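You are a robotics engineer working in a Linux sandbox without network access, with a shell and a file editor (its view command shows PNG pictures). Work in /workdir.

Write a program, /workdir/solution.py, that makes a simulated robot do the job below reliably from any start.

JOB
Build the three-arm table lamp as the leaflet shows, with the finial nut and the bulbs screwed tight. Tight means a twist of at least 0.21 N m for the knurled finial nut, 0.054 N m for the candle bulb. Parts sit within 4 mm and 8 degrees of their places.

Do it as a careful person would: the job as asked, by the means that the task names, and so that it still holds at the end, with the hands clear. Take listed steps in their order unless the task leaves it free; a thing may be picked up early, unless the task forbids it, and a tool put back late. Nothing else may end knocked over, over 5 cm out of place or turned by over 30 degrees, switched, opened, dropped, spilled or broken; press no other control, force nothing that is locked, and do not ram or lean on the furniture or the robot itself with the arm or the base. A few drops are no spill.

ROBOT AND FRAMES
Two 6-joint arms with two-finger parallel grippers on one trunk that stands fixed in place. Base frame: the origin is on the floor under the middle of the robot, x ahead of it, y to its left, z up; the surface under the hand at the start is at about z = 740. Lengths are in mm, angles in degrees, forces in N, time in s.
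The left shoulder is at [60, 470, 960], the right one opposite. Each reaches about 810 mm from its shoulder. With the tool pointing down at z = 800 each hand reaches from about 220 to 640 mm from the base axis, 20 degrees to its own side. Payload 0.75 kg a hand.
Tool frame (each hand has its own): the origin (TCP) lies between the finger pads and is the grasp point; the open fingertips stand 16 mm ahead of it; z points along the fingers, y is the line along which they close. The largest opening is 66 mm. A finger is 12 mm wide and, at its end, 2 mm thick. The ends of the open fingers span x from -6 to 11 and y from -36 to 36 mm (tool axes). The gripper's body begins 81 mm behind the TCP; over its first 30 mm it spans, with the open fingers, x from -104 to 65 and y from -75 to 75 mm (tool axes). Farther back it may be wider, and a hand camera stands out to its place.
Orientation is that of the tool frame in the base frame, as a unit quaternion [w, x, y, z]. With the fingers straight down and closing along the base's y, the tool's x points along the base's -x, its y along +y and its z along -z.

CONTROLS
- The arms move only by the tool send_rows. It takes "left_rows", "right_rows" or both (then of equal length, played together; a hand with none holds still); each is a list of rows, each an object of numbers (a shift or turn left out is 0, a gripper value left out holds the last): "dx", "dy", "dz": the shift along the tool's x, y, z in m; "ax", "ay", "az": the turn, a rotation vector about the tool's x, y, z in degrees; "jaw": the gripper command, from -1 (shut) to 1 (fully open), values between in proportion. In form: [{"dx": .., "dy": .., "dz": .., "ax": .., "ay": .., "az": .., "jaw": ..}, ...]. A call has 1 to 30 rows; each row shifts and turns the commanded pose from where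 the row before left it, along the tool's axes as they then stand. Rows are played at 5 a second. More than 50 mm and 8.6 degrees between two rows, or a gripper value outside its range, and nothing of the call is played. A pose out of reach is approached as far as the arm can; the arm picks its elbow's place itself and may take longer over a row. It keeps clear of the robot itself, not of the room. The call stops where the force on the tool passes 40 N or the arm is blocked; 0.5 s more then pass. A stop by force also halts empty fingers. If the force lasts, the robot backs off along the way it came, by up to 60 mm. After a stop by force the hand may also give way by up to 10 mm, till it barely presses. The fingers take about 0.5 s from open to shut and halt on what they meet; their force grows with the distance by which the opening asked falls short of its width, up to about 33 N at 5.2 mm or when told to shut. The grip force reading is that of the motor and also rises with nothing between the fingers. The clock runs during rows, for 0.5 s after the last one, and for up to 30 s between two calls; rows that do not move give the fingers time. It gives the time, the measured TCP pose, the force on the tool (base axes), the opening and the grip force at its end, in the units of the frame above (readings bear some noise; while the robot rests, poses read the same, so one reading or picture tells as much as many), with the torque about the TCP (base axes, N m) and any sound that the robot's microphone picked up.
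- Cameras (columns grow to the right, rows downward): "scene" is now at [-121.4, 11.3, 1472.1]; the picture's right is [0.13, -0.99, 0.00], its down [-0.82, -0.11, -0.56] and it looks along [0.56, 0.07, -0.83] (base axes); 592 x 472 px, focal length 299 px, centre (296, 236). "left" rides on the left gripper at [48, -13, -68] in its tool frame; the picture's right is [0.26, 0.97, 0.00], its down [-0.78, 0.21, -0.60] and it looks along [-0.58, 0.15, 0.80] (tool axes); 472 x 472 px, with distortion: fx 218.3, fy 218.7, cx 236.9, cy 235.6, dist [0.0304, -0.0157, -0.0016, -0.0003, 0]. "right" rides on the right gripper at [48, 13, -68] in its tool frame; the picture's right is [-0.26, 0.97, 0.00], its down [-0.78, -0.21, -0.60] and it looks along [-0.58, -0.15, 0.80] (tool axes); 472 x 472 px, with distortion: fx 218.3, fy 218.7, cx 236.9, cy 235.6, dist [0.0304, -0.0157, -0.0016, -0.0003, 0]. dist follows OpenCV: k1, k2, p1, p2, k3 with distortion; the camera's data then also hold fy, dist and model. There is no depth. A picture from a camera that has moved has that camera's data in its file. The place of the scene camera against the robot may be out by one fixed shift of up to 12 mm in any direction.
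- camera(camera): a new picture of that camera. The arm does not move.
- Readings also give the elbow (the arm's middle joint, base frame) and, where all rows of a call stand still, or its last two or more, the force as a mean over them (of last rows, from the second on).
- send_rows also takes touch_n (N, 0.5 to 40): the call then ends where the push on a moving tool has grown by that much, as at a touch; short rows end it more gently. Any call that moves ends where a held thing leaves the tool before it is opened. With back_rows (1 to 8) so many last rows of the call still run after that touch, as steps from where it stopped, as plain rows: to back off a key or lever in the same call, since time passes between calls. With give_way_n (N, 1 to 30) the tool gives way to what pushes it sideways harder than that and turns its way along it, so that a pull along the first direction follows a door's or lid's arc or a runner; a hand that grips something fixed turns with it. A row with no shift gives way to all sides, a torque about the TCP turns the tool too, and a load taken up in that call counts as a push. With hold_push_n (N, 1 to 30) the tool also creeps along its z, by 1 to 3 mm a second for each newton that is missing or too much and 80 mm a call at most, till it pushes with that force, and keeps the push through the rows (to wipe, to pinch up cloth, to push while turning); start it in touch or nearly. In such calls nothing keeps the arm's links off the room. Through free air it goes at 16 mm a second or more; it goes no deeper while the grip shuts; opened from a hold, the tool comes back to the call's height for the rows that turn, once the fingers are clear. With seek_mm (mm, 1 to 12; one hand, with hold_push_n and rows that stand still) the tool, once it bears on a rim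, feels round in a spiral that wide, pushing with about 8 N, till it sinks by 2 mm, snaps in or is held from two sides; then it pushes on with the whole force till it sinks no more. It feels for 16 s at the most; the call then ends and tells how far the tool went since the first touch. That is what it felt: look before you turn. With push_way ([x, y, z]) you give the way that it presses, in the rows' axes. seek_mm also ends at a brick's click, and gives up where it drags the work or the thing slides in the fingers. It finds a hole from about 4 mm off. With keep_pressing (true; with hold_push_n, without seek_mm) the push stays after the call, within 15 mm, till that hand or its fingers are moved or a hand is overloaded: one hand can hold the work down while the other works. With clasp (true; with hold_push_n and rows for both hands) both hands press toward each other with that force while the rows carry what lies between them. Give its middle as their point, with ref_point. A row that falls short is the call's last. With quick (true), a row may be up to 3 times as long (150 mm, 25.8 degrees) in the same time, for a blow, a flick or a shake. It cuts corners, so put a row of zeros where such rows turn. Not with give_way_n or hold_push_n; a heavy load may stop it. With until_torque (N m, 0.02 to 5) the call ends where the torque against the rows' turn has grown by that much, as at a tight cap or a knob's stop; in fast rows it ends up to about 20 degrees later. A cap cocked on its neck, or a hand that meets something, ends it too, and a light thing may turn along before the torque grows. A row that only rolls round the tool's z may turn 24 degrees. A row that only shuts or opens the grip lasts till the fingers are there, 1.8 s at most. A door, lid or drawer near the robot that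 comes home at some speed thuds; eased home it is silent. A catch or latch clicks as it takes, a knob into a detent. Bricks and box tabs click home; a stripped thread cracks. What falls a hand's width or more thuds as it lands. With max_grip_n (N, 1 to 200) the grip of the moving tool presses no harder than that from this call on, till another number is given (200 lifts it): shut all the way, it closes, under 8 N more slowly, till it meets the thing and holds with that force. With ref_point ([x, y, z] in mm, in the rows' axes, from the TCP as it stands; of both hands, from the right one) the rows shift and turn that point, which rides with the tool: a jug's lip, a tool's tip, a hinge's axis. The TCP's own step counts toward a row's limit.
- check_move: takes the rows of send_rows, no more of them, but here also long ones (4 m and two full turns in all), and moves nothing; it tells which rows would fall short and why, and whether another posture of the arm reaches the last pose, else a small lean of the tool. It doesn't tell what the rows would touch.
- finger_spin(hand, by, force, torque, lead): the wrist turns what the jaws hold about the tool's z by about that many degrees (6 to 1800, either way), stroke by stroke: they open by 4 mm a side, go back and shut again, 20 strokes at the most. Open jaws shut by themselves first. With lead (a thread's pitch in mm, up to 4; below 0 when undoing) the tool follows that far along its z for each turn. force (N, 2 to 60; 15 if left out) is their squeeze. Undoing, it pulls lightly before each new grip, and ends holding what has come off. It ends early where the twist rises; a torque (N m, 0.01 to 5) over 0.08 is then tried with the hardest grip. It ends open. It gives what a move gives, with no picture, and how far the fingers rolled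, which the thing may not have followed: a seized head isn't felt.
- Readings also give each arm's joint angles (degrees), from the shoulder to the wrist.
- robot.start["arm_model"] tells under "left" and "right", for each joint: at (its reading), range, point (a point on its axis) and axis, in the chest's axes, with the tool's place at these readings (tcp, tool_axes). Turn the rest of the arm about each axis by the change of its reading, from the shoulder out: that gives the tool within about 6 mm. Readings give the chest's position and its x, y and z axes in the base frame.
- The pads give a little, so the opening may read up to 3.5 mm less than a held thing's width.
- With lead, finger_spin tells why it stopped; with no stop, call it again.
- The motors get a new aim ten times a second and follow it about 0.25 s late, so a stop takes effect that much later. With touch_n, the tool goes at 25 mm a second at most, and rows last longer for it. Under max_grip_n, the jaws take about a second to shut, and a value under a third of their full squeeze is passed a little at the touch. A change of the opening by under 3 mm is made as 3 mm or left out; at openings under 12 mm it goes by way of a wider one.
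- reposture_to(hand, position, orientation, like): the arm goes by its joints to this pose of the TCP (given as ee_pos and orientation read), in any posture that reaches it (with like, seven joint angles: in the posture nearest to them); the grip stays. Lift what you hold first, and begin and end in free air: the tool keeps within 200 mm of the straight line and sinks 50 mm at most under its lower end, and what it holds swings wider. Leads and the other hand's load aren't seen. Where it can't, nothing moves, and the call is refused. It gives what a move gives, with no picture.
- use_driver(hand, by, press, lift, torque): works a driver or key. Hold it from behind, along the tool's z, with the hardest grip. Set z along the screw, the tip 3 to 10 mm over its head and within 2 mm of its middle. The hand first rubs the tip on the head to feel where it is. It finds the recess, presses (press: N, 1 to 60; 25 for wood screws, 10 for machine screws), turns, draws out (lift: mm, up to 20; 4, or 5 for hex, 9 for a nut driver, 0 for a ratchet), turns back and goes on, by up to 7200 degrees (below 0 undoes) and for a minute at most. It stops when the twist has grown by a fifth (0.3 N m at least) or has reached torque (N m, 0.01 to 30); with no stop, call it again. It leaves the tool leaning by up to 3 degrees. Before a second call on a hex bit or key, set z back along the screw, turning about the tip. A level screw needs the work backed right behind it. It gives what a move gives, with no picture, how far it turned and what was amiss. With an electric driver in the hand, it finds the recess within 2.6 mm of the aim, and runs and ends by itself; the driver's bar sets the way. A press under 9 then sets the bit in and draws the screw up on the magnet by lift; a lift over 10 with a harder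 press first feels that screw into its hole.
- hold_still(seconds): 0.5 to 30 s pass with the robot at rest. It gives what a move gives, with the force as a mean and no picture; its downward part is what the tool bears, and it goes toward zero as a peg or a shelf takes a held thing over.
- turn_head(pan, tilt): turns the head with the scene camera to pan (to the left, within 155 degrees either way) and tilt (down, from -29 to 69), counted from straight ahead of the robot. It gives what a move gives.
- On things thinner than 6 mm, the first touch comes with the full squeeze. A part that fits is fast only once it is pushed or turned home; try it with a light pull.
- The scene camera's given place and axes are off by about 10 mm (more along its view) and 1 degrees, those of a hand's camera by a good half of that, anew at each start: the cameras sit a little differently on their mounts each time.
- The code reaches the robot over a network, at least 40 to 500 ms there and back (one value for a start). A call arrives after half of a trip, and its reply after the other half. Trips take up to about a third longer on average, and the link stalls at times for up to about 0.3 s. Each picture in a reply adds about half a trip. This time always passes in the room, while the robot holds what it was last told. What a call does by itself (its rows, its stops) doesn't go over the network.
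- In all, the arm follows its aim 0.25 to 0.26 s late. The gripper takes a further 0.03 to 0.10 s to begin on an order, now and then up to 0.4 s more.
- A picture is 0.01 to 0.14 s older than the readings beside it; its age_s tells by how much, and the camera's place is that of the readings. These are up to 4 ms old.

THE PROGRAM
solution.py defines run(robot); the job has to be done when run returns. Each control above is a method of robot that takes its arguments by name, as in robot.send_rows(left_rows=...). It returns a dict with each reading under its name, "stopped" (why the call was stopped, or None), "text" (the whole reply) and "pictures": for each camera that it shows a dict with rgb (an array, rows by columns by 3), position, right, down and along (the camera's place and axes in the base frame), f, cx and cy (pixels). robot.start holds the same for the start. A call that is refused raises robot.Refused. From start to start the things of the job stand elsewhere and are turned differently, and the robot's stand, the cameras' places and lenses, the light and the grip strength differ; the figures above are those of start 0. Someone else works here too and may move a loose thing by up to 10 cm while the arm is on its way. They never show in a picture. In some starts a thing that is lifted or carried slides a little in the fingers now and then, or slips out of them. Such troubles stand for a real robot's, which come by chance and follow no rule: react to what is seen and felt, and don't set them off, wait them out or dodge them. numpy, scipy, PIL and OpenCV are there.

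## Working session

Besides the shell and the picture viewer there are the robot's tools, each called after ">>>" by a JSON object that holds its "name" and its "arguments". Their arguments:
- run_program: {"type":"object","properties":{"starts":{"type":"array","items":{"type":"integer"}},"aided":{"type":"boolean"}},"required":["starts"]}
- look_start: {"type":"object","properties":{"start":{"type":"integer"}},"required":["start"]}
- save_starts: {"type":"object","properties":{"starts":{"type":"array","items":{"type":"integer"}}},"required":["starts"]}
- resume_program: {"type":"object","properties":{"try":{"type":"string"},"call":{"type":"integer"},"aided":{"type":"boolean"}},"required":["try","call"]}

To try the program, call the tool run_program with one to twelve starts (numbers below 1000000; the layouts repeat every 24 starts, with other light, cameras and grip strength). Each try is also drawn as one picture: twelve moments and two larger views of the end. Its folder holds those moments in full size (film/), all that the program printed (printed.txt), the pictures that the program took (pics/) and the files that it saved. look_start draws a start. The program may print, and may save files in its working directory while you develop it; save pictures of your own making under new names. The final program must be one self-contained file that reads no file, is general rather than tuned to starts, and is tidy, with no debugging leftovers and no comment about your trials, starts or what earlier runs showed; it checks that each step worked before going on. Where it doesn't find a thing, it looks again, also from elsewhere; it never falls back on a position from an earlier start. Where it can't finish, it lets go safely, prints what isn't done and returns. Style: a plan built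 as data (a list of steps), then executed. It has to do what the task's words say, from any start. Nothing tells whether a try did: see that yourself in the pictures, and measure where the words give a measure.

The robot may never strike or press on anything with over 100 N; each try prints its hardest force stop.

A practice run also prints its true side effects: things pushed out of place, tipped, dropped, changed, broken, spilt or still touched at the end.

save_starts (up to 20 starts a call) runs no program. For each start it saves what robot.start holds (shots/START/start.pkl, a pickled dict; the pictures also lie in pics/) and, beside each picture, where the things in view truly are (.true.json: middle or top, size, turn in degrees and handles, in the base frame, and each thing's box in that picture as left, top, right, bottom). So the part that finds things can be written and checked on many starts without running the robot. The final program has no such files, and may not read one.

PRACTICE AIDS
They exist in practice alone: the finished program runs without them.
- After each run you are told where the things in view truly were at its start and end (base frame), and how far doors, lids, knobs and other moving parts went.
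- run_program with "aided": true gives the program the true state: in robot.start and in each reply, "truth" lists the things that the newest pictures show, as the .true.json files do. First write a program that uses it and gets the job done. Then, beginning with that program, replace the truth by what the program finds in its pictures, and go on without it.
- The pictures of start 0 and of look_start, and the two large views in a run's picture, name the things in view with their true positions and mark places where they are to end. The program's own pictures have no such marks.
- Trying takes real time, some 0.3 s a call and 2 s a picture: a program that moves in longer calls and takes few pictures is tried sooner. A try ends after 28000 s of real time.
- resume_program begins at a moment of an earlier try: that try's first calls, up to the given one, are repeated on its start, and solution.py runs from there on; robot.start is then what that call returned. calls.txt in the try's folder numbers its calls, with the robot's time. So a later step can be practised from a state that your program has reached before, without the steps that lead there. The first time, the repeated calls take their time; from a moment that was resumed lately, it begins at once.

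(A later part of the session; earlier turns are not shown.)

```bash
cd /workdir; python3 -c "
import json,collections
D=collections.defaultdict(list)
for s in range(24):
    seen={}
    for c in ['scene','left','right']:
        for t in json.load(open(f'shots/{s}/pics/000_{c}.true.json'))['things']:
            seen[(t['name'],tuple(t['centre']))]=t
    for t in seen.values(): D[t['name']].append((s,t))
for n,l in D.items():
    print(n,set(tuple(t['size']) for s,t in l), set(k for s,t in l for k in t))
    print('   ',' '.join(f\"{s}:({t['centre'][0]:.0f},{t['centre'][1]:.0f},{t['centre'][2]:.0f};{t['yaw']:.0f},{t['tilt']})\" for s,t in l))
"
```

```text
lamp foot {(132.0, 132.0, 160.0)} {'box', 'size', 'name', 'yaw', 'foot_top_z', 'centre', 'tilt'}
    0:(513,-50,829;-90,0) 1:(460,-110,829;-89,0) 2:(470,-99,829;-90,0) 3:(534,-45,829;-91,0) 4:(463,-100,829;-90,0) 5:(513,-50,829;-90,0) 6:(510,-60,829;-89,0) 7:(463,0,829;-90,0) 8:(513,0,829;-90,0) 9:(413,100,829;-90,0) 10:(513,50,829;-90,0) 11:(523,-2,829;-91,0) 12:(423,-97,829;-90,0) 13:(461,-8,829;-90,0) 14:(493,-90,829;-89,0) 15:(513,50,829;-90,0) 16:(513,0,829;-90,0) 17:(528,41,829;-90,0) 18:(456,43,829;-90,0) 19:(462,-79,829;-162,0) 20:(494,76,829;82,0) 21:(563,-50,829;-90,0) 22:(471,-55,829;-91,0) 23:(483,-103,829;2,0)
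brass stem {(41.0, 41.0, 36.0)} {'box', 'size', 'name', 'yaw', 'foot_top_z', 'centre', 'tilt'}
    0:(365,-169,767;66,0) 1:(457,-228,767;123,0) 2:(482,-212,767;-106,0) 3:(403,-163,767;-8,0) 4:(452,-204,767;79,0) 5:(331,67,767;105,0) 6:(594,-173,767;-74,0) 7:(275,-95,767;164,0) 8:(330,-194,767;7,0) 9:(358,-16,767;-6,0) 10:(354,-62,767;-172,0) 11:(448,-111,767;158,0) 12:(368,-206,767;36,0) 13:(277,-117,767;124,0) 14:(373,-120,767;-90,0) 15:(348,185,767;-64,0) 16:(406,-104,767;-128,0) 17:(394,-67,767;-89,0) 18:(282,-19,767;-11,0) 19:(390,-212,767;-107,0) 20:(373,30,767;-90,0) 21:(455,-167,767;39,0) 22:(423,-170,767;74,0) 23:(359,-192,767;175,0)
china bead {(41.0, 41.0, 30.0)} {'box', 'size', 'name', 'yaw', 'foot_top_z', 'centre', 'tilt'}
    0:(400,21,764;-114,0) 1:(319,-27,764;-89,0) 2:(330,-14,764;-90,0) 3:(396,43,764;-91,0) 4:(471,1,764;7,0) 5:(403,29,764;-135,0) 6:(594,105,764;-173,0) 7:(323,85,764;-90,0) 8:(402,80,764;67,0) 9:(273,185,764;-90,0) 10:(389,177,764;91,0) 11:(398,82,764;-89,0) 12:(305,-19,764;91,0) 13:(321,78,764;-90,0) 14:(405,28,764;-84,0) 15:(375,117,764;5,0) 16:(377,119,764;36,0) 17:(423,110,764;79,0) 18:(316,129,764;-90,0) 19:(343,-4,764;-91,0) 20:(373,185,764;-90,0) 21:(409,124,764;-173,0) 22:(333,33,764;-91,0) 23:(373,-15,764;-90,0)
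lamp hub {(56.0, 56.0, 26.0)} {'box', 'size', 'name', 'yaw', 'foot_top_z', 'centre', 'tilt'}
    0:(423,100,762;-90,0) 1:(349,50,762;-20,0) 2:(444,47,762;124,0) 3:(447,107,762;-91,0) 4:(326,23,762;68,0) 5:(423,100,762;-90,0) 6:(444,51,762;-2,0) 7:(319,158,762;-144,0) 8:(423,150,762;-90,0) 9:(323,250,762;-90,0) 10:(460,162,762;-90,0) 11:(513,148,762;-32,0) 12:(334,53,762;-90,0) 13:(371,143,762;-90,0) 14:(423,100,762;-90,0) 15:(423,200,762;-90,0) 16:(457,159,762;-178,0) 17:(437,191,762;-90,0) 18:(384,158,762;-3,0) 19:(338,70,762;-18,0) 20:(423,250,762;-90,0) 21:(473,100,762;-90,0) 22:(412,75,762;48,0) 23:(423,50,762;-90,0)
hub cover {(47.0, 47.0, 14.0)} {'box', 'size', 'name', 'yaw', 'foot_top_z', 'centre', 'tilt'}
    0:(373,-42,756;-90,0) 1:(312,-97,756;12,0) 2:(330,-91,756;-90,0) 3:(395,-34,756;-91,0) 4:(323,-92,756;-90,0) 5:(363,-51,756;178,0) 6:(370,-54,756;-89,0) 7:(352,7,756;-179,0) 8:(361,-2,756;135,0) 9:(278,102,756;17,0) 10:(379,46,756;142,0) 11:(383,8,756;-91,0) 12:(285,-136,756;159,0) 13:(323,-11,756;122,0) 14:(373,-42,756;-90,0) 15:(391,43,756;-144,0) 16:(378,19,756;-109,0) 17:(400,41,756;65,0) 18:(316,52,756;-90,0) 19:(342,-81,756;-91,0) 20:(373,108,756;-90,0) 21:(423,-42,756;-90,0) 22:(350,-43,756;-85,0) 23:(361,-117,756;41,0)
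lamp arm {(103.0, 31.0, 79.0)} {'box', 'size', 'name', 'yaw', 'foot_top_z', 'centre', 'tilt'}
    0:(383,-262,800;-90,2) 0:(478,-262,800;-90,2) 0:(573,-262,800;-90,2) 1:(334,-324,800;-89,2) 1:(429,-322,800;-89,2) 1:(524,-321,800;-89,2) 2:(339,-311,800;-90,2) 2:(434,-311,800;-90,2) 2:(529,-311,800;-90,2) 3:(400,-254,800;-91,2) 3:(495,-256,800;-91,2) 3:(590,-258,800;-91,2) 4:(333,-312,800;-90,2) 4:(428,-312,800;-90,2) 4:(523,-312,800;-90,2) 5:(383,-262,800;-90,2) 5:(478,-262,800;-90,2) 5:(573,-262,800;-90,2) 6:(383,-274,800;-89,2) 6:(478,-272,800;-89,2) 6:(573,-271,800;-89,2) 7:(333,-212,800;-90,2) 7:(428,-212,800;-90,2) 7:(523,-212,800;-90,2) 8:(383,-212,800;-90,2) 8:(478,-212,800;-90,2) 8:(573,-212,800;-90,2) 9:(283,-112,800;-90,2) 9:(378,-112,800;-90,2) 9:(473,-112,800;-90,2) 10:(383,-162,800;-90,2) 10:(478,-162,800;-90,2) 10:(573,-162,800;-90,2) 11:(390,-212,800;-91,2) 11:(485,-214,800;-91,2) 11:(580,-215,800;-91,2) 12:(292,-309,800;-90,2) 12:(387,-309,800;-90,2) 12:(482,-310,800;-90,2) 13:(330,-219,800;-90,2) 13:(425,-220,800;-90,2) 13:(520,-220,800;-90,2) 14:(383,-262,800;-90,2) 14:(478,-262,800;-90,2) 14:(573,-262,800;-90,2) 15:(383,-162,800;-90,2) 15:(478,-162,800;-90,2) 15:(573,-162,800;-90,2) 16:(383,-212,800;-90,2) 16:(478,-212,800;-90,2) 16:(573,-212,800;-90,2) 17:(399,-171,800;-90,2) 17:(494,-171,800;-90,2) 17:(589,-171,800;-90,2) 18:(326,-168,800;-90,2) 18:(421,-169,800;-90,2) 18:(516,-169,800;-90,2) 19:(349,-301,800;-91,2) 19:(444,-303,800;-91,2) 19:(539,-304,800;-91,2) 20:(383,-112,800;-90,2) 20:(478,-112,800;-90,2) 20:(573,-112,800;-90,2) 21:(433,-262,800;-90,2) 21:(528,-262,800;-90,2) 21:(623,-262,800;-90,2) 22:(337,-264,800;-91,2) 22:(432,-266,800;-91,2) 22:(527,-268,800;-91,2) 23:(383,-312,800;-90,2) 23:(478,-312,800;-90,2) 23:(573,-312,800;-90,2)
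drip pan {(58.0, 58.0, 12.0)} {'box', 'size', 'name', 'yaw', 'foot_top_z', 'centre', 'tilt'}
    0:(329,180,755;77,0) 0:(488,188,755;-90,0) 0:(583,188,755;-90,0) 1:(311,137,755;-171,0) 1:(431,128,755;-89,0) 1:(526,130,755;-89,0) 2:(351,139,755;-90,0) 2:(446,139,755;-90,0) 2:(541,139,755;-90,0) 3:(358,185,755;-66,0) 3:(514,194,755;-91,0) 3:(594,190,755;-99,0) 4:(343,138,755;-90,0) 4:(438,138,755;-90,0) 4:(533,138,755;-90,0) 5:(393,188,755;-90,0) 5:(488,188,755;-90,0) 5:(583,188,755;-90,0) 6:(344,176,755;167,0) 6:(482,178,755;-89,0) 6:(577,179,755;-89,0) 7:(343,238,755;-90,0) 7:(438,238,755;-90,0) 7:(535,227,755;-79,0) 8:(393,238,755;-90,0) 8:(488,238,755;-90,0) 8:(591,226,755;104,0) 9:(293,338,755;-90,0) 9:(388,338,755;-90,0) 9:(483,338,755;-90,0) 10:(393,288,755;-90,0) 10:(488,288,755;-90,0) 10:(583,288,755;-90,0) 11:(407,238,755;-91,0) 11:(502,236,755;-91,0) 11:(597,235,755;-91,0) 12:(304,141,755;-90,0) 12:(399,141,755;-90,0) 12:(494,140,755;-90,0) 13:(325,240,755;121,0) 13:(436,231,755;-90,0) 13:(519,227,755;-37,0) 14:(332,247,755;81,0) 14:(488,188,755;-90,0) 14:(583,188,755;-90,0) 15:(393,288,755;-90,0) 15:(488,288,755;-90,0) 15:(583,288,755;-90,0) 16:(329,268,755;35,0) 16:(472,238,755;93,0) 16:(550,240,755;-104,0) 17:(407,279,755;-90,0) 17:(502,279,755;-90,0) 17:(597,279,755;-90,0) 18:(336,282,755;-90,0) 18:(431,282,755;-90,0) 18:(526,281,755;-90,0) 19:(366,149,755;-91,0) 19:(461,147,755;-91,0) 19:(556,146,755;-91,0) 20:(393,338,755;-90,0) 20:(488,338,755;-90,0) 20:(583,338,755;-90,0) 21:(443,188,755;-90,0) 21:(538,188,755;-90,0) 21:(633,188,755;-90,0) 22:(357,186,755;-91,0) 22:(452,184,755;-91,0) 22:(547,182,755;-91,0) 23:(393,138,755;-90,0) 23:(488,138,755;-90,0) 23:(583,138,755;-90,0)
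candle sleeve {(29.0, 29.0, 28.0)} {'box', 'size', 'name', 'yaw', 'foot_top_z', 'centre', 'tilt'}
    0:(541,77,763;12,0) 0:(488,91,763;56,0) 0:(543,-159,763;-45,0) 1:(458,40,763;-89,0) 1:(554,-28,763;-89,0) 1:(337,-193,763;-79,0) 2:(566,73,763;70,0) 2:(363,77,763;13,0) 2:(320,-166,763;0,0) 3:(537,105,763;-91,0) 3:(631,33,763;-91,0) 3:(537,-151,763;-148,0) 4:(457,72,763;-89,0) 4:(568,-64,763;-95,0) 4:(558,-185,763;-90,0) 5:(499,56,763;23,0) 5:(611,-18,763;32,0) 5:(533,-150,763;121,0) 6:(537,70,763;89,0) 6:(609,-18,763;-37,0) 6:(427,-226,763;-175,0) 7:(434,141,763;61,0) 7:(565,-1,763;93,0) 7:(445,-115,763;5,0) 8:(500,110,763;-39,0) 8:(578,105,763;71,0) 8:(587,-118,763;154,0) 9:(380,254,763;-170,0) 9:(423,198,763;-25,0) 9:(439,-13,763;-38,0) 10:(509,226,763;-24,0) 10:(580,150,763;-101,0) 10:(513,-54,763;-59,0) 11:(371,164,763;136,0) 11:(423,-52,763;-92,0) 11:(617,-89,763;-91,0) 12:(399,75,763;-92,0) 12:(518,-18,763;-90,0) 12:(464,-229,763;172,0) 13:(439,90,763;109,0) 13:(556,72,763;-90,0) 13:(561,-113,763;-170,0) 14:(533,94,763;87,0) 14:(501,20,763;172,0) 14:(332,-179,763;-90,0) 15:(510,150,763;-80,0) 15:(608,130,763;-90,0) 15:(636,-192,763;19,0) 16:(611,14,763;-164,0) 16:(608,80,763;-90,0) 16:(531,-109,763;100,0) 17:(571,207,763;173,0) 17:(622,121,763;-90,0) 17:(533,-74,763;-46,0) 18:(502,142,763;-62,0) 18:(479,206,763;-81,0) 18:(402,-88,763;-177,0) 19:(484,59,763;-91,0) 19:(578,-13,763;-91,0) 19:(489,-204,763;119,0) 20:(601,258,763;-89,0) 20:(506,187,763;3,0) 20:(601,-34,763;-2,0) 21:(423,26,763;175,0) 21:(454,-100,763;-95,0) 21:(531,-152,763;159,0) 22:(489,87,763;-5,0) 22:(560,41,763;14,0) 22:(479,-232,763;-109,0) 23:(364,61,763;100,0) 23:(608,-20,763;-90,0) 23:(503,-204,763;-104,0)
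tulip shade {(57.0, 54.0, 68.0)} {'box', 'size', 'name', 'yaw', 'foot_top_z', 'centre', 'tilt'}
    0:(408,246,783;79,0) 0:(380,382,774;-44,0) 1:(334,212,783;-89,0) 1:(334,322,774;47,0) 2:(387,230,783;9,0) 2:(464,364,774;20,0) 3:(367,292,783;155,0) 3:(487,392,767;-3,89) 4:(343,224,783;-90,0) 4:(428,346,774;-139,0) 5:(363,295,783;-62,0) 5:(564,387,767;-173,89) 6:(386,262,783;-89,0) 6:(575,344,774;-2,0) 7:(501,429,767;-176,89) 7:(398,448,774;114,0) 8:(396,416,774;-102,0) 8:(424,321,783;174,0) 9:(300,480,779;14,14) 9:(412,522,774;85,0) 10:(358,380,783;126,0) 10:(671,313,783;-45,0) 11:(433,464,774;-84,0) 11:(503,436,767;-6,89) 12:(307,252,783;-112,0) 12:(444,230,783;23,0) 13:(309,433,767;-172,89) 13:(423,419,774;-159,0) 14:(367,375,774;98,0) 14:(556,336,778;-82,12) 15:(375,467,774;-156,0) 15:(423,365,783;157,0) 16:(341,401,774;170,0) 16:(448,420,774;-70,0) 17:(407,365,783;-90,0) 17:(366,491,774;-150,0) 18:(324,365,783;70,0) 18:(363,462,774;-53,0) 19:(339,293,779;40,14) 19:(469,255,783;116,0) 20:(393,424,783;-90,0) 20:(500,489,774;57,0) 21:(473,294,783;67,0) 21:(459,394,774;47,0) 22:(361,406,774;-96,0) 22:(641,209,783;9,0) 23:(587,236,783;5,0) 23:(674,231,783;21,0)
```

```bash
cd /workdir; cat > dev/base0.py <<'EOF'
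import math, pickle, time
import numpy as np
import cv2
from scipy.spatial.transform import Rotation as Rot

def qR(q):
    return Rot.from_quat([q[1], q[2], q[3], q[0]]).as_matrix()
def Rq(R):
    q = Rot.from_matrix(R).as_quat(); return [q[3], q[0], q[1], q[2]]
def rx(a): return Rot.from_euler('x', a, degrees=True).as_matrix()
def ry(a): return Rot.from_euler('y', a, degrees=True).as_matrix()
def rz(a): return Rot.from_euler('z', a, degrees=True).as_matrix()
DOWN = np.diag([-1., 1., -1.])
LOG = []
class Bot:
    def __init__(s, robot):
        s.r = robot; s.last = robot.start; s.cmd = {}
        for h in ('left', 'right'):
            s.cmd[h] = s.pose(h)
    def pose(s, h):
        return np.array(s.last[h + '_ee_pos'], float), qR(s.last[h + '_orientation'])
    def call(s, name, **kw):
        r = getattr(s.r, name)(**kw)
        LOG.append((name, kw, r))
        if 'left_ee_pos' in r: s.last = r
        return r
    def rows(s, a, p, R, step=35., astep=7.):
        p0, R0 = a
        rv = Rot.from_matrix(R0.T @ R).as_rotvec(degrees=True)
        n = max(1, int(math.ceil(max(np.linalg.norm(p - p0) / step, np.linalg.norm(rv) / astep))))
        out = []; Rc = R0
        for i in range(n):
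            d = Rc.T @ (p - p0) / n / 1000
            out.append(dict(dx=d[0], dy=d[1], dz=d[2], ax=rv[0] / n, ay=rv[1] / n, az=rv[2] / n))
            Rc = Rc @ Rot.from_rotvec(rv / n, degrees=True).as_matrix()
        return out
    def move(s, h, p, R, jaw=None, step=35., astep=7., **kw):
        p = np.array(p, float)
        rows = s.rows(s.cmd[h], p, R, step, astep)
        if jaw is not None: rows[0]['jaw'] = jaw
        for i in range(0, len(rows), 30):
            r = s.call('send_rows', **{h + '_rows': rows[i:i + 30]}, **kw)
        s.cmd[h] = (p, R)
        pm, Rm = s.pose(h)
        print(h, 'cmd', p.round(1), 'err', (pm - p).round(1), Rot.from_matrix(Rm @ R.T).as_rotvec(degrees=True).round(1), 'F', r[h + '_wrist_force'], r['stopped'], list(r.get('pictures', {})), r['clock'])
        return r
def dump():
    pickle.dump(LOG, open('log.pkl', 'wb'))
EOF
cat dev/base0.py > solution.py; cat >> solution.py <<'EOF'
def run(robot):
    b = Bot(robot)
    t=time.time()
    R = ry(-27) @ DOWN
    r=b.move('left', [300, 380, 1050], DOWN)
    print(r['text'], r.keys())
    b.move('right', [450, -50, 1000], R)
    print(time.time()-t)
    r=b.call('camera', camera='right')
    print(r['text'], r.keys(), time.time()-t)
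    for z, x in ((985, 700), (900, 660), (820,620)):
        for y in (70, -50, -170):
            if z<850 and y==-50: continue
            b.move('right', [x, y, max(z,960)], R)
            b.move('right', [x, y, z], R)
            b.call('camera', camera='right')
            b.move('right', [x, y, max(z,960)], R)
    dump()
    print(time.time()-t)
EOF
```

```text
(no output)
```

>>> {"name": "run_program", "arguments": {"starts": [0], "aided": true}}

```text
start 0: the program ran to its end; ended at 52 s after 35 calls; force stops 0; side effects: none; picture: runs/004_start0/film.png
truly, at the start (base frame, mm): lamp foot middle [513.0, -50.0, 829.0], turned -90.0 degrees; brass stem middle [365.0, -169.0, 767.0], turned 66.0 degrees; china bead middle [400.0, 21.0, 764.0], turned -114.0 degrees; lamp hub middle [423.0, 100.0, 762.0], turned -90.0 degrees; hub cover middle [373.0, -42.0, 756.0], turned -90.0 degrees; lamp arm middle [383.0, -262.0, 800.0], turned -90.0 degrees; drip pan middle [329.0, 180.0, 755.0], turned 77.0 degrees; candle sleeve middle [541.0, 77.0, 763.0], turned 12.0 degrees; tulip shade middle [408.0, 246.0, 783.0], turned 79.0 degrees; lamp arm middle [478.0, -262.0, 800.0], turned -90.0 degrees; drip pan middle [488.0, 188.0, 755.0], turned -90.0 degrees; candle sleeve middle [488.0, 91.0, 763.0], turned 56.0 degrees; tulip shade middle [380.0, 382.0, 774.0], turned -44.0 degrees; lamp arm middle [573.0, -262.0, 800.0], turned -90.0 degrees; drip pan middle [583.0, 188.0, 755.0], turned -90.0 degrees; candle sleeve middle [543.0, -159.0, 763.0], turned -45.0 degrees
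truly, at the end (base frame, mm): lamp foot middle [513.0, -50.0, 829.0], turned -90.0 degrees; brass stem middle [365.0, -169.0, 767.0], turned 66.0 degrees; china bead middle [400.0, 21.0, 764.0], turned -114.0 degrees; lamp hub middle [423.0, 100.0, 762.0], turned -90.0 degrees; hub cover middle [373.0, -42.0, 756.0], turned -90.0 degrees; lamp arm middle [383.0, -262.0, 800.0], turned -90.0 degrees; drip pan middle [329.0, 180.0, 755.0], turned 77.0 degrees; candle sleeve middle [541.0, 77.0, 763.0], turned 12.0 degrees; tulip shade middle [408.0, 246.0, 783.0], turned 79.0 degrees; lamp arm middle [478.0, -262.0, 800.0], turned -90.0 degrees; drip pan middle [488.0, 188.0, 755.0], turned -90.0 degrees; candle sleeve middle [488.0, 91.0, 763.0], turned 56.0 degrees; tulip shade middle [380.0, 382.0, 774.0], turned -44.0 degrees; lamp arm middle [573.0, -262.0, 800.0], turned -90.0 degrees; drip pan middle [583.0, 188.0, 755.0], turned -90.0 degrees; candle sleeve middle [543.0, -159.0, 763.0], turned -45.0 degrees
 cmd [700.  70. 985.] err [-201.   -95.2    4.7] [-0.6  0.7 -0. ] F [-1.6, -2.1, -1.0] None [] 6.5
right cmd [700.  70. 985.] err [-199.5  -93.1   -1.9] [-0.6  0.7 -0. ] F [4.9, 6.7, -1.0] None [] 7.8
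right cmd [700.  70. 985.] err [-200.   -93.5   -3.9] [-0.9  0.9 -0.1] F [4.9, 6.4, -1.0] None [] 9.8
right cmd [700. -50. 985.] err [-202.8  -97.4   -1.5] [-0.5  1.3 -0.4] F [5.1, 6.3, 0.8] None [] 11.8
right cmd [700. -50. 985.] err [-204.6  -98.7   -3.7] [-0.8  1.5 -0.3] F [0.7, 2.0, -2.4] None [] 13.2
right cmd [700. -50. 985.] err [-204.4  -98.4   -2.7] [-0.6  1.5 -0.3] F [0.9, 1.1, -1.8] None [] 15.3
right cmd [ 700. -170.  985.] err [-204.   -97.5    5.4] [ 0.2  1.  -0.2] F [6.5, 3.6, 0.8] None [] 17.1
right cmd [ 700. -170.  985.] err [-204.4  -97.6    4.8] [ 0.3  1.  -0.2] F [6.4, 3.6, -0.4] None [] 18.4
right cmd [ 700. -170.  985.] err [-204.6  -97.7    5. ] [ 0.3  1.  -0.2] F [6.0, 3.6, -0.2] None [] 20.5
right cmd [660.  70. 960.] err [-208.2  -98.8   13.4] [0.4 0.3 0.4] F [-5.2, -7.8, -1.2] None [] 23.0
right cmd [660.  70. 900.] err [-205.8  -97.2   21.9] [0.8 0.  0.3] F [0.6, 1.1, 2.2] None [] 24.4
right cmd [660.  70. 960.] err [-204.8  -97.8   -1. ] [-0.9  0.8  0.1] F [-0.4, -0.1, -2.4] None [] 26.8
right cmd [660. -50. 960.] err [-201.2  -94.9    7.9] [-0.3  0.7 -0.2] F [4.9, 6.4, -0.8] None [] 28.6
right cmd [660. -50. 900.] err [-203.6  -94.4   20.7] [ 0.9 -0.1 -0.1] F [0.4, 0.7, 2.7] None [] 30.1
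right cmd [660. -50. 960.] err [-204.7  -96.1    1.7] [-0.5  1.   0.1] F [0.4, 2.2, -3.7] None [] 32.4
right cmd [ 660. -170.  960.] err [-204.4  -94.9    9.2] [ 0.2  0.8 -0.2] F [4.7, 2.7, 0.2] None [] 34.2
right cmd [ 660. -170.  900.] err [-205.1  -94.4   19.4] [ 1.  -0.1  0.1] F [0.3, 1.2, 3.2] None [] 35.8
right cmd [ 660. -170.  960.] err [-206.8  -97.1    4.2] [-0.   1.1  0.1] F [-0.1, 1.1, -3.2] None [] 38.0
right cmd [620.  70. 960.] err [-205.5  -96.6   13.1] [0.3 0.2 0.4] F [-5.2, -6.4, -1.0] None [] 40.4
right cmd [620.  70. 820.] err [-204.   -95.3   20.1] [ 0.6 -0.2  0. ] F [0.2, 0.6, 2.4] None [] 42.2
right cmd [620.  70. 960.] err [-202.7  -94.5    0.9] [-1.1  0.7  0.1] F [2.1, 1.3, -3.2] None [] 45.0
right cmd [ 620. -170.  960.] err [-201.5  -92.2   10. ] [ 0.2  0.7 -0.2] F [4.2, 3.0, -0.2] None [] 47.5
right cmd [ 620. -170.  820.] err [-200.5  -91.9   19.8] [ 1.  -0.3 -0.1] F [0.5, 0.3, 1.1] None [] 49.3
right cmd [ 620. -170.  960.] err [-204.8  -97.2    1.2] [-0.   0.9  0.1] F [1.4, 0.2, -2.8] None [] 52.0
35.9485502243042
```

```bash
cd /workdir; ls runs/004_start0 runs/004_start0/*/; head -60 runs/004_start0/printed.txt | cut -c1-400; head -20 runs/004_start0/calls.txt | cut -c1-300
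```

```text
runs/004_start0:
calls.txt
film
film.png
log.pkl
pics
printed.txt
solution.py

runs/004_start0/film/:
00_0s.png
01_6s.png
02_12s.png
03_12s.png
04_17s.png
05_23s.png
06_29s.png
07_34s.png
08_40s.png
09_40s.png
10_47s.png
11_52s.png

runs/004_start0/pics/:
000_left.json
000_left.png
000_right.json
000_right.png
000_scene.json
000_scene.png
003_right.json
003_right.png
007_right.json
007_right.png
012_right.json
012_right.png
017_right.json
017_right.png
022_right.json
022_right.png
027_right.json
027_right.png
032_right.json
032_right.png
037_right.json
037_right.png
042_right.json
042_right.png
left cmd [ 300.  380. 1050.] err [ 0.7 -0.8 -2. ] [-0.3 -0.3  0.2] F [3.9, -1.0, 1.3] None [] 1.8
clock: 1.8
left_ee_pos: [300.7, 379.2, 1048.0]
left_orientation: [0.003, -0.002, 1.0, -0.003]
left_wrist_force: [3.9, -1.0, 1.3]
left_torque: [-0.01, -0.08, 0.04]
left_gripper_width: 66.0
left_gripper_force: 0.1
left_joint angles: [20.4, -19.4, 0.0, 112.3, 0.3, 86.8, 20.6]
left_elbow: [19.0, 485.1, 1262.8]
right_ee_pos: [280.8, -67.4, 1045.0]
right_orientation: [-0.003, -0.003, 1.0, -0.007]
right_wrist_force: [1.7, 3.8, 1.7]
right_torque: [-0.1, 0.09, -0.01]
right_gripper_width: 66.0
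right_gripper_force: 0.1
right_joint angles: [61.3, 21.1, 0.0, 63.9, 0.0, 95.9, 61.0]
right_elbow: [138.9, -326.8, 1219.1]
left joints allow a turn about the tool's z of: [190.0, -150.0]
chest position: [-0.1, -0.1, 959.9]
chest axes: [[1.0, 0.0, 0.0], [0.0, 1.0, 0.0], [0.0, 0.0, 1.0]]
head pan, tilt: [7.5, 55.9] dict_keys(['stopped', 'text', 'clock', 'left_ee_pos', 'left_orientation', 'left_wrist_force', 'left_torque', 'left_gripper_width', 'left_gripper_force', 'left_joint angles', 'left_elbow', 'right_ee_pos', 'right_orientation', 'right_wrist_force', 'right_torque', 'right_gripper_width', 'right_gripper_force', 'right_joint angles', 'right_elbow', "left joints allow a turn a
right cmd [ 450.  -50. 1000.] err [-2.2  2.6 -0.3] [0.1 0.7 0.1] F [-5.4, -7.0, -2.3] None [] 4.1
2.582911729812622
taken dict_keys(['stopped', 'text', 'taken', 'truth', 'pictures']) 3.348233222961426
right cmd [700.  70. 985.] err [-201.   -95.2    4.7] [-0.6  0.7 -0. ] F [-1.6, -2.1, -1.0] None [] 6.5
right cmd [700.  70. 985.] err [-199.5  -93.1   -1.9] [-0.6  0.7 -0. ] F [4.9, 6.7, -1.0] None [] 7.8
right cmd [700.  70. 985.] err [-200.   -93.5   -3.9] [-0.9  0.9 -0.1] F [4.9, 6.4, -1.0] None [] 9.8
right cmd [700. -50. 985.] err [-202.8  -97.4   -1.5] [-0.5  1.3 -0.4] F [5.1, 6.3, 0.8] None [] 11.8
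right cmd [700. -50. 985.] err [-204.6  -98.7   -3.7] [-0.8  1.5 -0.3] F [0.7, 2.0, -2.4] None [] 13.2
right cmd [700. -50. 985.] err [-204.4  -98.4   -2.7] [-0.6  1.5 -0.3] F [0.9, 1.1, -1.8] None [] 15.3
right cmd [ 700. -170.  985.] err [-204.   -97.5    5.4] [ 0.2  1.  -0.2] F [6.5, 3.6, 0.8] None [] 17.1
right cmd [ 700. -170.  985.] err [-204.4  -97.6    4.8] [ 0.3  1.  -0.2] F [6.4, 3.6, -0.4] None [] 18.4
right cmd [ 700. -170.  985.] err [-204.6  -97.7    5. ] [ 0.3  1.  -0.2] F [6.0, 3.6, -0.2] None [] 20.5
right cmd [660.  70. 960.] err [-208.2  -98.8   13.4] [0.4 0.3 0.4] F [-5.2, -7.8, -1.2] None [] 23.0
right cmd [660.  70. 900.] err [-205.8  -97.2   21.9] [0.8 0.  0.3] F [0.6, 1.1, 2.2] None [] 24.4
right cmd [660.  70. 960.] err [-204.8  -97.8   -1. ] [-0.9  0.8  0.1] F [-0.4, -0.1, -2.4] None [] 26.8
right cmd [660. -50. 960.] err [-201.2  -94.9    7.9] [-0.3  0.7 -0.2] F [4.9, 6.4, -0.8] None [] 28.6
right cmd [660. -50. 900.] err [-203.6  -94.4   20.7] [ 0.9 -0.1 -0.1] F [0.4, 0.7, 2.7] None [] 30.1
right cmd [660. -50. 960.] err [-204.7  -96.1    1.7] [-0.5  1.   0.1] F [0.4, 2.2, -3.7] None [] 32.4
right cmd [ 660. -170.  960.] err [-204.4  -94.9    9.2] [ 0.2  0.8 -0.2] F [4.7, 2.7, 0.2] None [] 34.2
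right cmd [ 660. -170.  900.] err [-205.1  -94.4   19.4] [ 1.  -0.1  0.1] F [0.3, 1.2, 3.2] None [] 35.8
right cmd [ 660. -170.  960.] err [-206.8  -97.1    4.2] [-0.   1.1  0.1] F [-0.1, 1.1, -3.2] None [] 38.0
right cmd [620.  70. 960.] err [-205.5  -96.6   13.1] [0.3 0.2 0.4] F [-5.2, -6.4, -1.0] None [] 40.4
right cmd [620.  70. 820.] err [-204.   -95.3   20.1] [ 0.6 -0.2  0. ] F [0.2, 0.6, 2.4] None [] 42.2
right cmd [620.  70. 960.] err [-202.7  -94.5    0.9] [-1.1  0.7  0.1] F [2.1, 1.3, -3.2] None [] 45.0
right cmd [ 620. -170.  960.] err [-201.5  -92.2   10. ] [ 0.2  0.7 -0.2] F [4.2, 3.0, -0.2] None [] 47.5
right cmd [ 620. -170.  820.] err [-200.5  -91.9   19.8] [ 1.  -0.3 -0.1] F [0.5, 0.3, 1.1] None [] 49.3
right cmd [ 620. -170.  960.] err [-204.8  -97.2    1.2] [-0.   0.9  0.1] F [1.4, 0.2, -2.8] None [] 52.0
35.9485502243042
1 1.8 s send_rows
2 4.1 s send_rows
3 4.7 s camera
4 6.5 s send_rows
5 7.8 s send_rows
6 8.3 s camera
7 9.8 s send_rows
8 11.8 s send_rows
9 13.2 s send_rows
10 13.8 s camera
11 15.3 s send_rows
12 17.1 s send_rows
13 18.4 s send_rows
14 19.0 s camera
15 20.5 s send_rows
16 23.0 s send_rows
17 24.4 s send_rows
18 24.9 s camera
19 26.8 s send_rows
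20 28.6 s send_rows
```

View /workdir/runs/004_start0/film.png

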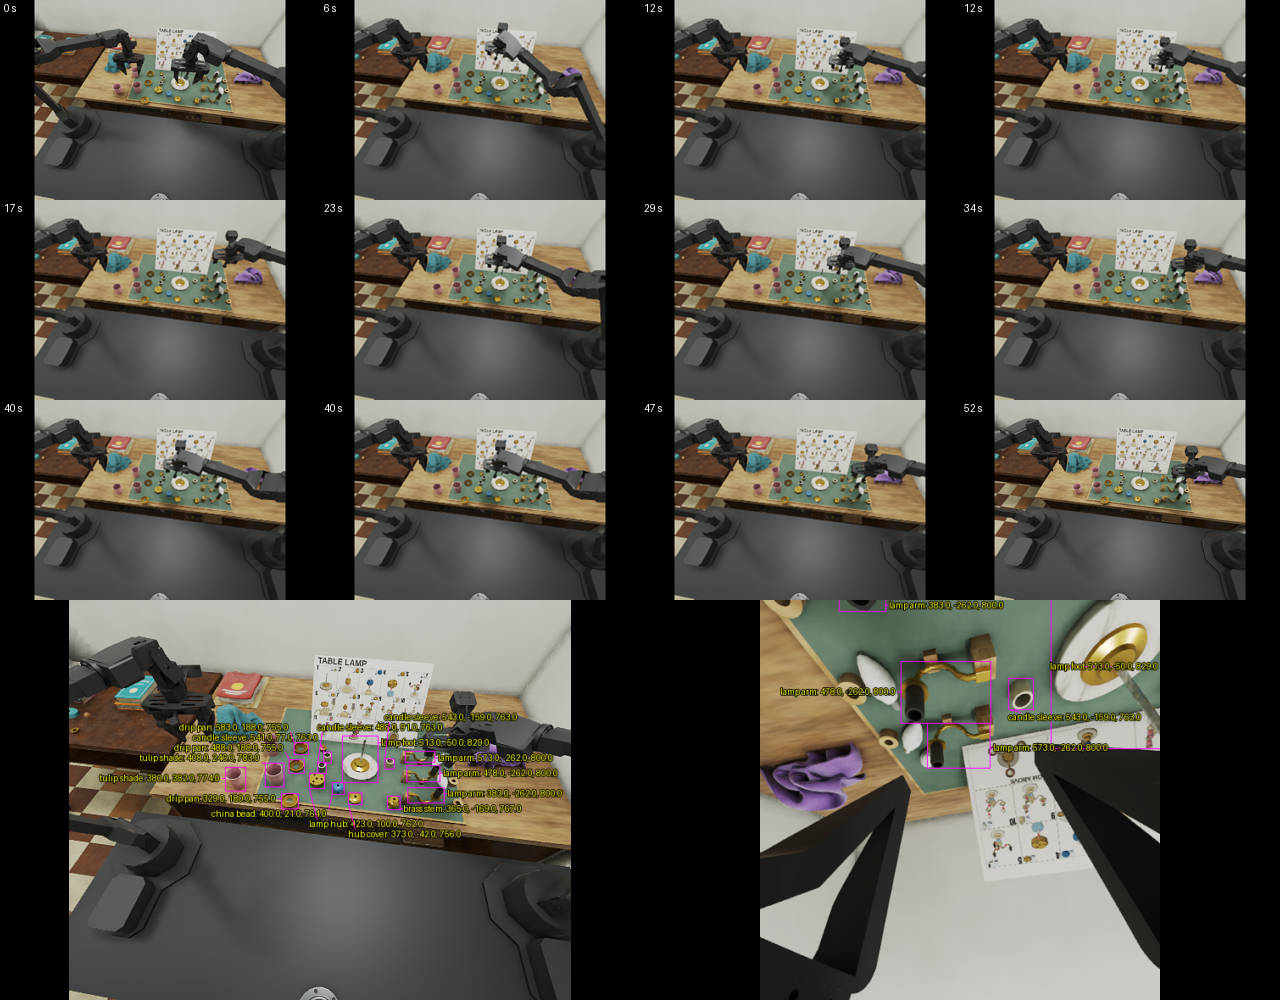

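```bash
cd /workdir; cat > dev/kin.py <<'EOF'
import math
import numpy as np
import cv2
from scipy.spatial.transform import Rotation as Rot

def rx(a):
    c, s = math.cos(math.radians(a)), math.sin(math.radians(a))
    return np.array([[1, 0, 0], [0, c, -s], [0, s, c]])
def ry(a):
    c, s = math.cos(math.radians(a)), math.sin(math.radians(a))
    return np.array([[c, 0, s], [0, 1, 0], [-s, 0, c]])
def rz(a):
    c, s = math.cos(math.radians(a)), math.sin(math.radians(a))
    return np.array([[c, -s, 0], [s, c, 0], [0, 0, 1]])
def qR(q):
    return Rot.from_quat([q[1], q[2], q[3], q[0]]).as_matrix()
def Rq(R):
    q = Rot.from_matrix(R).as_quat(); return [float(q[3]), float(q[0]), float(q[1]), float(q[2])]
def rotvec(R): return Rot.from_matrix(R).as_rotvec(degrees=True)
def turn(v): return Rot.from_rotvec(v, degrees=True).as_matrix()
def unit(v):
    v = np.asarray(v, float); return v / np.linalg.norm(v)
DOWN = np.diag([-1., 1., -1.])
SHOULDER = {'left': np.array([60., 470., 960.]), 'right': np.array([60., -470., 960.])}
SIGN = {'left': np.array([-1, 1, 1, -1, 1, -1.]), 'right': np.ones(6)}
UPPER, FORE, HAND, CRANK = 305.94, 300., 199.7, 11.31
LIMITS = np.array([[-175, 175], [-104, 70], [2, 178], [-175, 175], [-105, 126], [-175, 175.]])
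LINK_TOOL = np.array([[0, 0, 1], [0, 1, 0], [-1, 0, 0.]])
def fk(h, q, links=False):
    a = q * SIGN[h]
    R1 = rz(a[0])
    elbow = SHOULDER[h] + R1 @ ry(a[1] + CRANK)[:, 2] * UPPER
    R3 = R1 @ ry(a[1] + a[2] - 90)
    wrist = elbow + R3[:, 0] * FORE
    R = R3 @ rx(a[3]) @ ry(a[4]) @ rx(a[5]) @ LINK_TOOL
    p = wrist + R[:, 2] * HAND
    return (p, R, elbow, wrist) if links else (p, R)
def ik(h, p, R, flip=False):
    w = np.asarray(p) - R[:, 2] * HAND - SHOULDER[h]
    d = np.linalg.norm(w)
    if d > UPPER + FORE - 0.5 or d < 100: return None
    q1 = math.degrees(math.atan2(w[1], w[0]))
    el = math.degrees(math.atan2(math.hypot(w[0], w[1]), w[2]))
    al = math.degrees(math.acos((UPPER**2 + d * d - FORE**2) / (2 * UPPER * d)))
    be = math.degrees(math.acos((UPPER**2 + FORE**2 - d * d) / (2 * UPPER * FORE)))
    q2 = el - al - CRANK
    q3 = 180 - be + CRANK
    M = (rz(q1) @ ry(q2 + q3 - 90)).T @ R @ LINK_TOOL.T
    s = -1 if flip else 1
    q5 = s * math.degrees(math.acos(max(-1, min(1, M[0, 0]))))
    q4 = math.degrees(math.atan2(s * M[1, 0], -s * M[2, 0]))
    q6 = math.degrees(math.atan2(s * M[0, 1], s * M[0, 2]))
    return np.array([q1, q2, q3, q4, q5, q6]) * SIGN[h]
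def joints(r, h):
    return np.array(r[h + '_joint angles'], float)[[0, 1, 3, 4, 5, 6]]
CAM_AT = {'left': np.array([48., -13, -68]), 'right': np.array([48., 13, -68])}
def _cam(s):
    M = np.array([[-0.26 * s, 0.97, 0], [-0.78, -0.21 * s, -0.6], [-0.58, -0.15 * s, 0.8]]).T
    u, _, v = np.linalg.svd(M); return u @ v
CAM_AXES = {'left': _cam(-1), 'right': _cam(1)}
EOF
cat > dev/t1.py <<'EOF'
from kin import *
import pickle
for s in range(0,24,5):
    d=pickle.load(open(f'../shots/{s}/start.pkl','rb'))
    for h in ('left','right'):
        q=joints(d,h); p,R=fk(h,q)
        Rm=qR(d[h+'_orientation']); pm=np.array(d[h+'_ee_pos'])
        P=d['pictures'][h]
        C=np.array([P['right'],P['down'],P['along']]).T
        print(s,h,(p-pm).round(2),rotvec(R@Rm.T).round(2),(ik(h,pm,Rm)-q).round(2), (Rm.T@(P['position']-pm)).round(1), rotvec(Rm.T@C@CAM_AXES[h].T).round(2),P['f'],P['fy'],P['cx'],P['cy'],P['dist'])
    print(d['chest position'],d['chest axes'],d['pictures']['scene']['f'],d['pictures']['scene']['position'], d['head pan, tilt'])
L=pickle.load(open('../runs/004_start0/log.pkl','rb'))
for n,kw,r in L:
    if n=='send_rows':
        h='right';q=joints(r,h); p,R=fk(h,q)
        Rm=qR(r[h+'_orientation']); pm=np.array(r[h+'_ee_pos'])
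        print((p-pm).round(2),rotvec(R@Rm.T).round(2),q)
print(L[3][2]['text'], L[3][2].keys())
print(L[2][2]['truth'])
EOF
cd dev; python3 t1.py
```

```text
0 left [ 0.05 -0.17 -0.11] [-0.03  0.13  0.06] [ 0.04 -0.08  0.08 -0.11 -0.08  0.01] [ 47.9 -12.5 -66.9] [-0.08  0.13 -0.03] 218.3 218.7 236.9 235.6 [ 0.0304 -0.0157 -0.0016 -0.0003  0.    ]
0 right [-0.21  0.48 -0.34] [-0.03  0.11 -0.03] [-0.02 -0.13  0.14 -0.09 -0.08 -0.06] [ 46.8  12.3 -68.2] [ 0.09  0.1  -0.11] 218.3 218.7 236.9 235.6 [ 0.0304 -0.0157 -0.0016 -0.0003  0.    ]
[-0.1, -0.1, 959.9] [[1.0, -0.0002, 0.0], [0.0002, 1.0, 0.0], [0.0, 0.0, 1.0]] 298.6 [-121.4   11.3 1472.1] [7.5, 55.9]
5 left [-0.01 -0.26  0.31] [0.04 0.01 0.03] [-0.05 -0.03  0.1   0.03 -0.1  -0.08] [ 48.2 -12.6 -67.2] [-0.22  0.08  0.05] 218.3 218.7 236.9 235.6 [ 0.0304 -0.0157 -0.0016 -0.0003  0.    ]
5 right [ 0.24  0.24 -0.35] [-0.01  0.12 -0.03] [ 0.04 -0.16  0.19 -0.09 -0.12  0.  ] [ 46.8  12.6 -68.1] [ 0.05  0.19 -0.07] 218.3 218.7 236.9 235.6 [ 0.0304 -0.0157 -0.0016 -0.0003  0.    ]
[-0.0, -0.1, 959.9] [[1.0, -0.0002, 0.0], [0.0002, 1.0, 0.0], [0.0, 0.0, 1.0]] 257.5 [-103.6   -5.  1494.8] [-2.8, 42.3]
10 left [0.37 0.06 0.23] [0.05 0.   0.01] [ 0.01 -0.07  0.15  0.05 -0.09 -0.01] [ 47.9 -13.2 -66.5] [-0.14 -0.01  0.11] 218.3 218.7 236.9 235.6 [ 0.0304 -0.0157 -0.0016 -0.0003  0.    ]
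10 right [0.22 0.47 0.3 ] [ 0.1   0.03 -0.03] [ 0.03 -0.08  0.19 -0.08 -0.04 -0.01] [ 46.9  13.3 -68.6] [ 0.1   0.01 -0.06] 218.3 218.7 236.9 235.6 [ 0.0304 -0.0157 -0.0016 -0.0003  0.    ]
[0.2, 0.1, 960.2] [[1.0, -0.0002, 0.0], [0.0002, 1.0, 0.0], [0.0, 0.0, 1.0]] 253.9 [-117.3    2.3 1475.8] [1.5, 53.5]
15 left [ 0.65 -0.35 -0.03] [-0.   -0.02 -0.01] [-0.01 -0.12  0.14  0.01  0.01 -0.01] [ 47.3 -13.3 -66.8] [-0.08  0.06  0.07] 218.3 218.7 236.9 235.6 [ 0.0304 -0.0157 -0.0016 -0.0003  0.    ]
15 right [ 0.38 -0.03  0.03] [-0.03  0.1   0.07] [ 0.06 -0.15  0.27 -0.06 -0.2   0.12] [ 47.8  13.3 -68.3] [ 0.16  0.18 -0.13] 218.3 218.7 236.9 235.6 [ 0.0304 -0.0157 -0.0016 -0.0003  0.    ]
[-0.1, 0.3, 959.9] [[1.0, 0.0, 0.0], [0.0, 1.0, 0.0], [0.0, 0.0, 1.0]] 269.6 [-127.1   19.3 1467.9] [13.5, 58.7]
20 left [ 0.02 -0.11 -0.38] [-0.02  0.07  0.03] [-0.   -0.06  0.   -0.03 -0.01 -0.02] [ 48.2 -13.  -66.5] [-0.05  0.16  0.09] 218.3 218.7 236.9 235.6 [ 0.0304 -0.0157 -0.0016 -0.0003  0.    ]
20 right [ 0.17  0.67 -0.62] [ 0.04  0.03 -0.03] [ 0.   -0.18  0.21 -0.05  0.   -0.04] [ 46.8  13.3 -68.4] [ 0.06  0.18 -0.05] 218.3 218.7 236.9 235.6 [ 0.0304 -0.0157 -0.0016 -0.0003  0.    ]
[-0.2, 0.1, 960.0] [[1.0, -0.0002, 0.0], [0.0002, 1.0, 0.0], [0.0, 0.0, 1.0]] 283.7 [-121.4   11.6 1472.1] [7.7, 55.9]
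[-0.04  0.62 -0.24] [ 0.01  0.09 -0.04] [61.3 21.1 63.9  0.  95.9 61. ]
[-0.1   0.07  0.19] [-0.05 -0.01  0.02] [ 54.7  34.   55.3 -21.9  75.7  57.2]
[-0.24  0.38 -0.66] [ 0.01  0.13 -0.03] [ 51.9  55.5  17.5 -20.7  90.5  48.6]
[-0.04  0.44  0.12] [0.05 0.06 0.07] [ 51.9  56.5  16.7 -20.7  90.2  48.6]
[-0.05  0.19 -0.85] [-0.01  0.15  0.15] [ 51.9  56.5  17.2 -20.7  90.2  48.6]
[ 0.1  -0.19 -0.22] [-0.09 -0.04  0.03] [ 42.8  25.   73.3 -19.7  64.1  48.9]
[ 0.43  0.22 -0.21] [ 0.02  0.15 -0.01] [ 42.8  24.9  73.8 -19.6  64.   48.9]
[ 0.2  -0.1  -0.27] [-0.02  0.07 -0.04] [ 42.8  24.8  73.8 -19.6  64.   48.9]
[ 0.2  -0.05 -0.17] [0.   0.08 0.  ] [ 30.1  10.3  94.1 -15.7  53.8  37.2]
[0.26 0.23 0.68] [-0.02  0.05  0.07] [ 30.1  10.2  94.2 -15.6  53.7  37.1]
[ 0.08  0.11 -0.16] [-0.07  0.14  0.07] [ 30.1  10.2  94.3 -15.6  53.7  37.1]
[-0.12  0.22 -0.81] [-0.1   0.11  0.07] [ 55.5  38.5  52.7 -22.3  73.8  58.5]
[ 0.3   0.33 -0.5 ] [-0.13  0.04 -0.05] [ 55.4  40.3  59.4 -23.7  65.6  62.4]
[-0.12  0.52 -0.46] [0.03 0.06 0.06] [ 55.4  40.6  51.5 -22.6  74.1  58.6]
[ 0.16 -0.13 -0.33] [ 0.01  0.13 -0.08] [ 46.4  20.2  84.1 -22.2  59.2  55.3]
[ 0.27  0.48 -0.22] [-0.    0.05  0.09] [ 46.6  22.2  90.7 -24.8  50.   60.1]
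[-0.15  0.02 -0.1 ] [-0.1   0.1   0.04] [ 46.6  20.   85.5 -22.3  58.4  55.4]
[ 0.07  0.19 -0.11] [-0.06  0.05  0.11] [ 33.7   5.5 104.9 -18.9  48.9  43.7]
[ 0.41  0.61 -0.31] [-0.1   0.02  0.02] [ 33.7   9.  111.  -22.5  38.7  48.8]
[0.44 0.11 0.19] [ 0.01 -0.01  0.05] [ 33.5   5.4 105.9 -18.8  48.2  43.4]
[-0.11  0.16 -0.3 ] [-0.04  0.11  0.04] [ 59.1  33.7  61.1 -23.7  71.9  63.5]
[-0.16  0.42 -0.7 ] [0.01 0.16 0.17] [ 59.1  41.7  73.3 -28.6  53.4  74. ]
[-0.17  0.72 -0.29] [0.   0.13 0.1 ] [ 59.1  36.   59.3 -23.9  72.8  63.4]
[ 0.13  0.42 -0.32] [-0.    0.01  0.04] [ 37.6   0.4 111.3 -21.   48.8  49. ]
[ 0.39 -0.02 -0.42] [-0.03  0.09  0.01] [ 37.4  14.4 122.4 -38.3  25.5  70.1]
[0.5  0.08 0.2 ] [ 0.07  0.03 -0.02] [ 3.710e+01  1.000e-01  1.133e+02 -2.110e+01  4.720e+01  4.880e+01]
clock: 6.5
left_ee_pos: [299.3, 380.2, 1047.7]
left_orientation: [0.0, -0.001, 1.0, -0.003]
left_wrist_force: [3.6, -1.5, 0.4]
left_torque: [-0.02, -0.1, 0.04]
left_gripper_width: 66.0
left_gripper_force: 0.0
left_joint angles: [20.3, -19.6, 0.0, 112.5, 0.3, 87.0, 20.4]
left_elbow: [18.0, 484.9, 1262.8]
right_ee_pos: [499.0, -25.2, 989.7]
right_orientation: [0.228, -0.001, 0.974, -0.005]
right_wrist_force: [-1.6, -2.1, -1.0]
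right_torque: [-0.14, 0.06, -0.09]
right_gripper_width: 66.0
right_gripper_force: 0.1
right_joint angles: [51.9, 55.5, 0.0, 17.5, -20.7, 90.5, 48.6]
right_elbow: [233.2, -249.2, 1081.2]
right hand out of reach, approached as far as the arm can: row 2 (row 2: the arm is stretched; short by 17.0 mm and 0.0 degrees)
right joints allow a turn about the tool's z of: [120.0, -220.0]
chest position: [-0.1, -0.1, 959.9]
chest axes: [[1.0, 0.0, 0.0], [0.0, 1.0, 0.0], [0.0, 0.0, 1.0]]
head pan, tilt: [7.5, 55.9] dict_keys(['stopped', 'text', 'clock', 'left_ee_pos', 'left_orientation', 'left_wrist_force', 'left_torque', 'left_gripper_width', 'left_gripper_force', 'left_joint angles', 'left_elbow', 'right_ee_pos', 'right_orientation', 'right_wrist_force', 'right_torque', 'right_gripper_width', 'right_gripper_force', 'right_joint angles', 'right_elbow', 'right hand out of reach, approached as far as the arm can', "right joints allow a turn about the tool's z of", 'chest position', 'chest axes', 'head pan, tilt', 'truth', 'pictures'])
[{'name': 'lamp foot', 'centre': [513.0, -50.0, 829.0], 'size': [132.0, 132.0, 160.0], 'yaw': -90.0, 'tilt': 0, 'foot_top_z': [749.0, 909.0]}, {'name': 'brass stem', 'centre': [365.0, -169.0, 767.0], 'size': [41.0, 41.0, 36.0], 'yaw': 66.0, 'tilt': 0, 'foot_top_z': [749.0, 785.0]}, {'name': 'china bead', 'centre': [400.0, 21.0, 764.0], 'size': [41.0, 41.0, 30.0], 'yaw': -114.0, 'tilt': 0, 'foot_top_z': [749.0, 779.0]}, {'name': 'lamp hub', 'centre': [423.0, 100.0, 762.0], 'size': [56.0, 56.0, 26.0], 'yaw': -90.0, 'tilt': 0, 'foot_top_z': [749.0, 775.0]}, {'name': 'hub cover', 'centre': [373.0, -42.0, 756.0], 'size': [47.0, 47.0, 14.0], 'yaw': -90.0, 'tilt': 0, 'foot_top_z': [749.0, 763.0]}, {'name': 'lamp arm', 'centre': [383.0, -262.0, 800.0], 'size': [103.0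, 31.0, 79.0], 'yaw': -90.0, 'tilt': 2, 'foot_top_z': [759.0, 841.0]}, {'name': 'drip pan', 'centre': [329.0, 180.0, 755.0], 'size': [58.0, 58.0, 12.0], 'yaw': 77.0, 'tilt': 0, 'foot_top_z': [749.0, 761.0]}, {'name': 'candle sleeve', 'centre': [541.0, 77.0, 763.0], 'size': [29.0, 29.0, 28.0], 'yaw': 12.0, 'tilt': 0, 'foot_top_z': [749.0, 777.0]}, {'name': 'tulip shade', 'centre': [408.0, 246.0, 783.0], 'size': [57.0, 54.0, 68.0], 'yaw': 79.0, 'tilt': 0, 'foot_top_z': [749.0, 817.0]}, {'name': 'lamp arm', 'centre': [478.0, -262.0, 800.0], 'size': [103.0, 31.0, 79.0], 'yaw': -90.0, 'tilt': 2, 'foot_top_z': [759.0, 841.0]}, {'name': 'drip pan', 'centre': [488.0, 188.0, 755.0], 'size': [58.0, 58.0, 12.0], 'yaw': -90.0, 'tilt': 0, 'foot_top_z': [749.0, 761.0]}, {'name': 'candle sleeve', 'centre': [488.0, 91.0, 763.0], 'size': [29.0, 29.0, 28.0], 'yaw': 56.0, 'tilt': 0, 'foot_top_z': [749.0, 777.0]}, {'name': 'tulip shade', 'centre': [380.0, 382.0, 774.0], 'size': [57.0, 54.0, 68.0], 'yaw': -44.0, 'tilt': 0, 'foot_top_z': [740.0, 808.0]}, {'name': 'lamp arm', 'centre': [573.0, -262.0, 800.0], 'size': [103.0, 31.0, 79.0], 'yaw': -90.0, 'tilt': 2, 'foot_top_z': [759.0, 841.0]}, {'name': 'drip pan', 'centre': [583.0, 188.0, 755.0], 'size': [58.0, 58.0, 12.0], 'yaw': -90.0, 'tilt': 0, 'foot_top_z': [749.0, 761.0]}, {'name': 'candle sleeve', 'centre': [543.0, -159.0, 763.0], 'size': [29.0, 29.0, 28.0], 'yaw': -45.0, 'tilt': 0, 'foot_top_z': [749.0, 777.0]}]
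```

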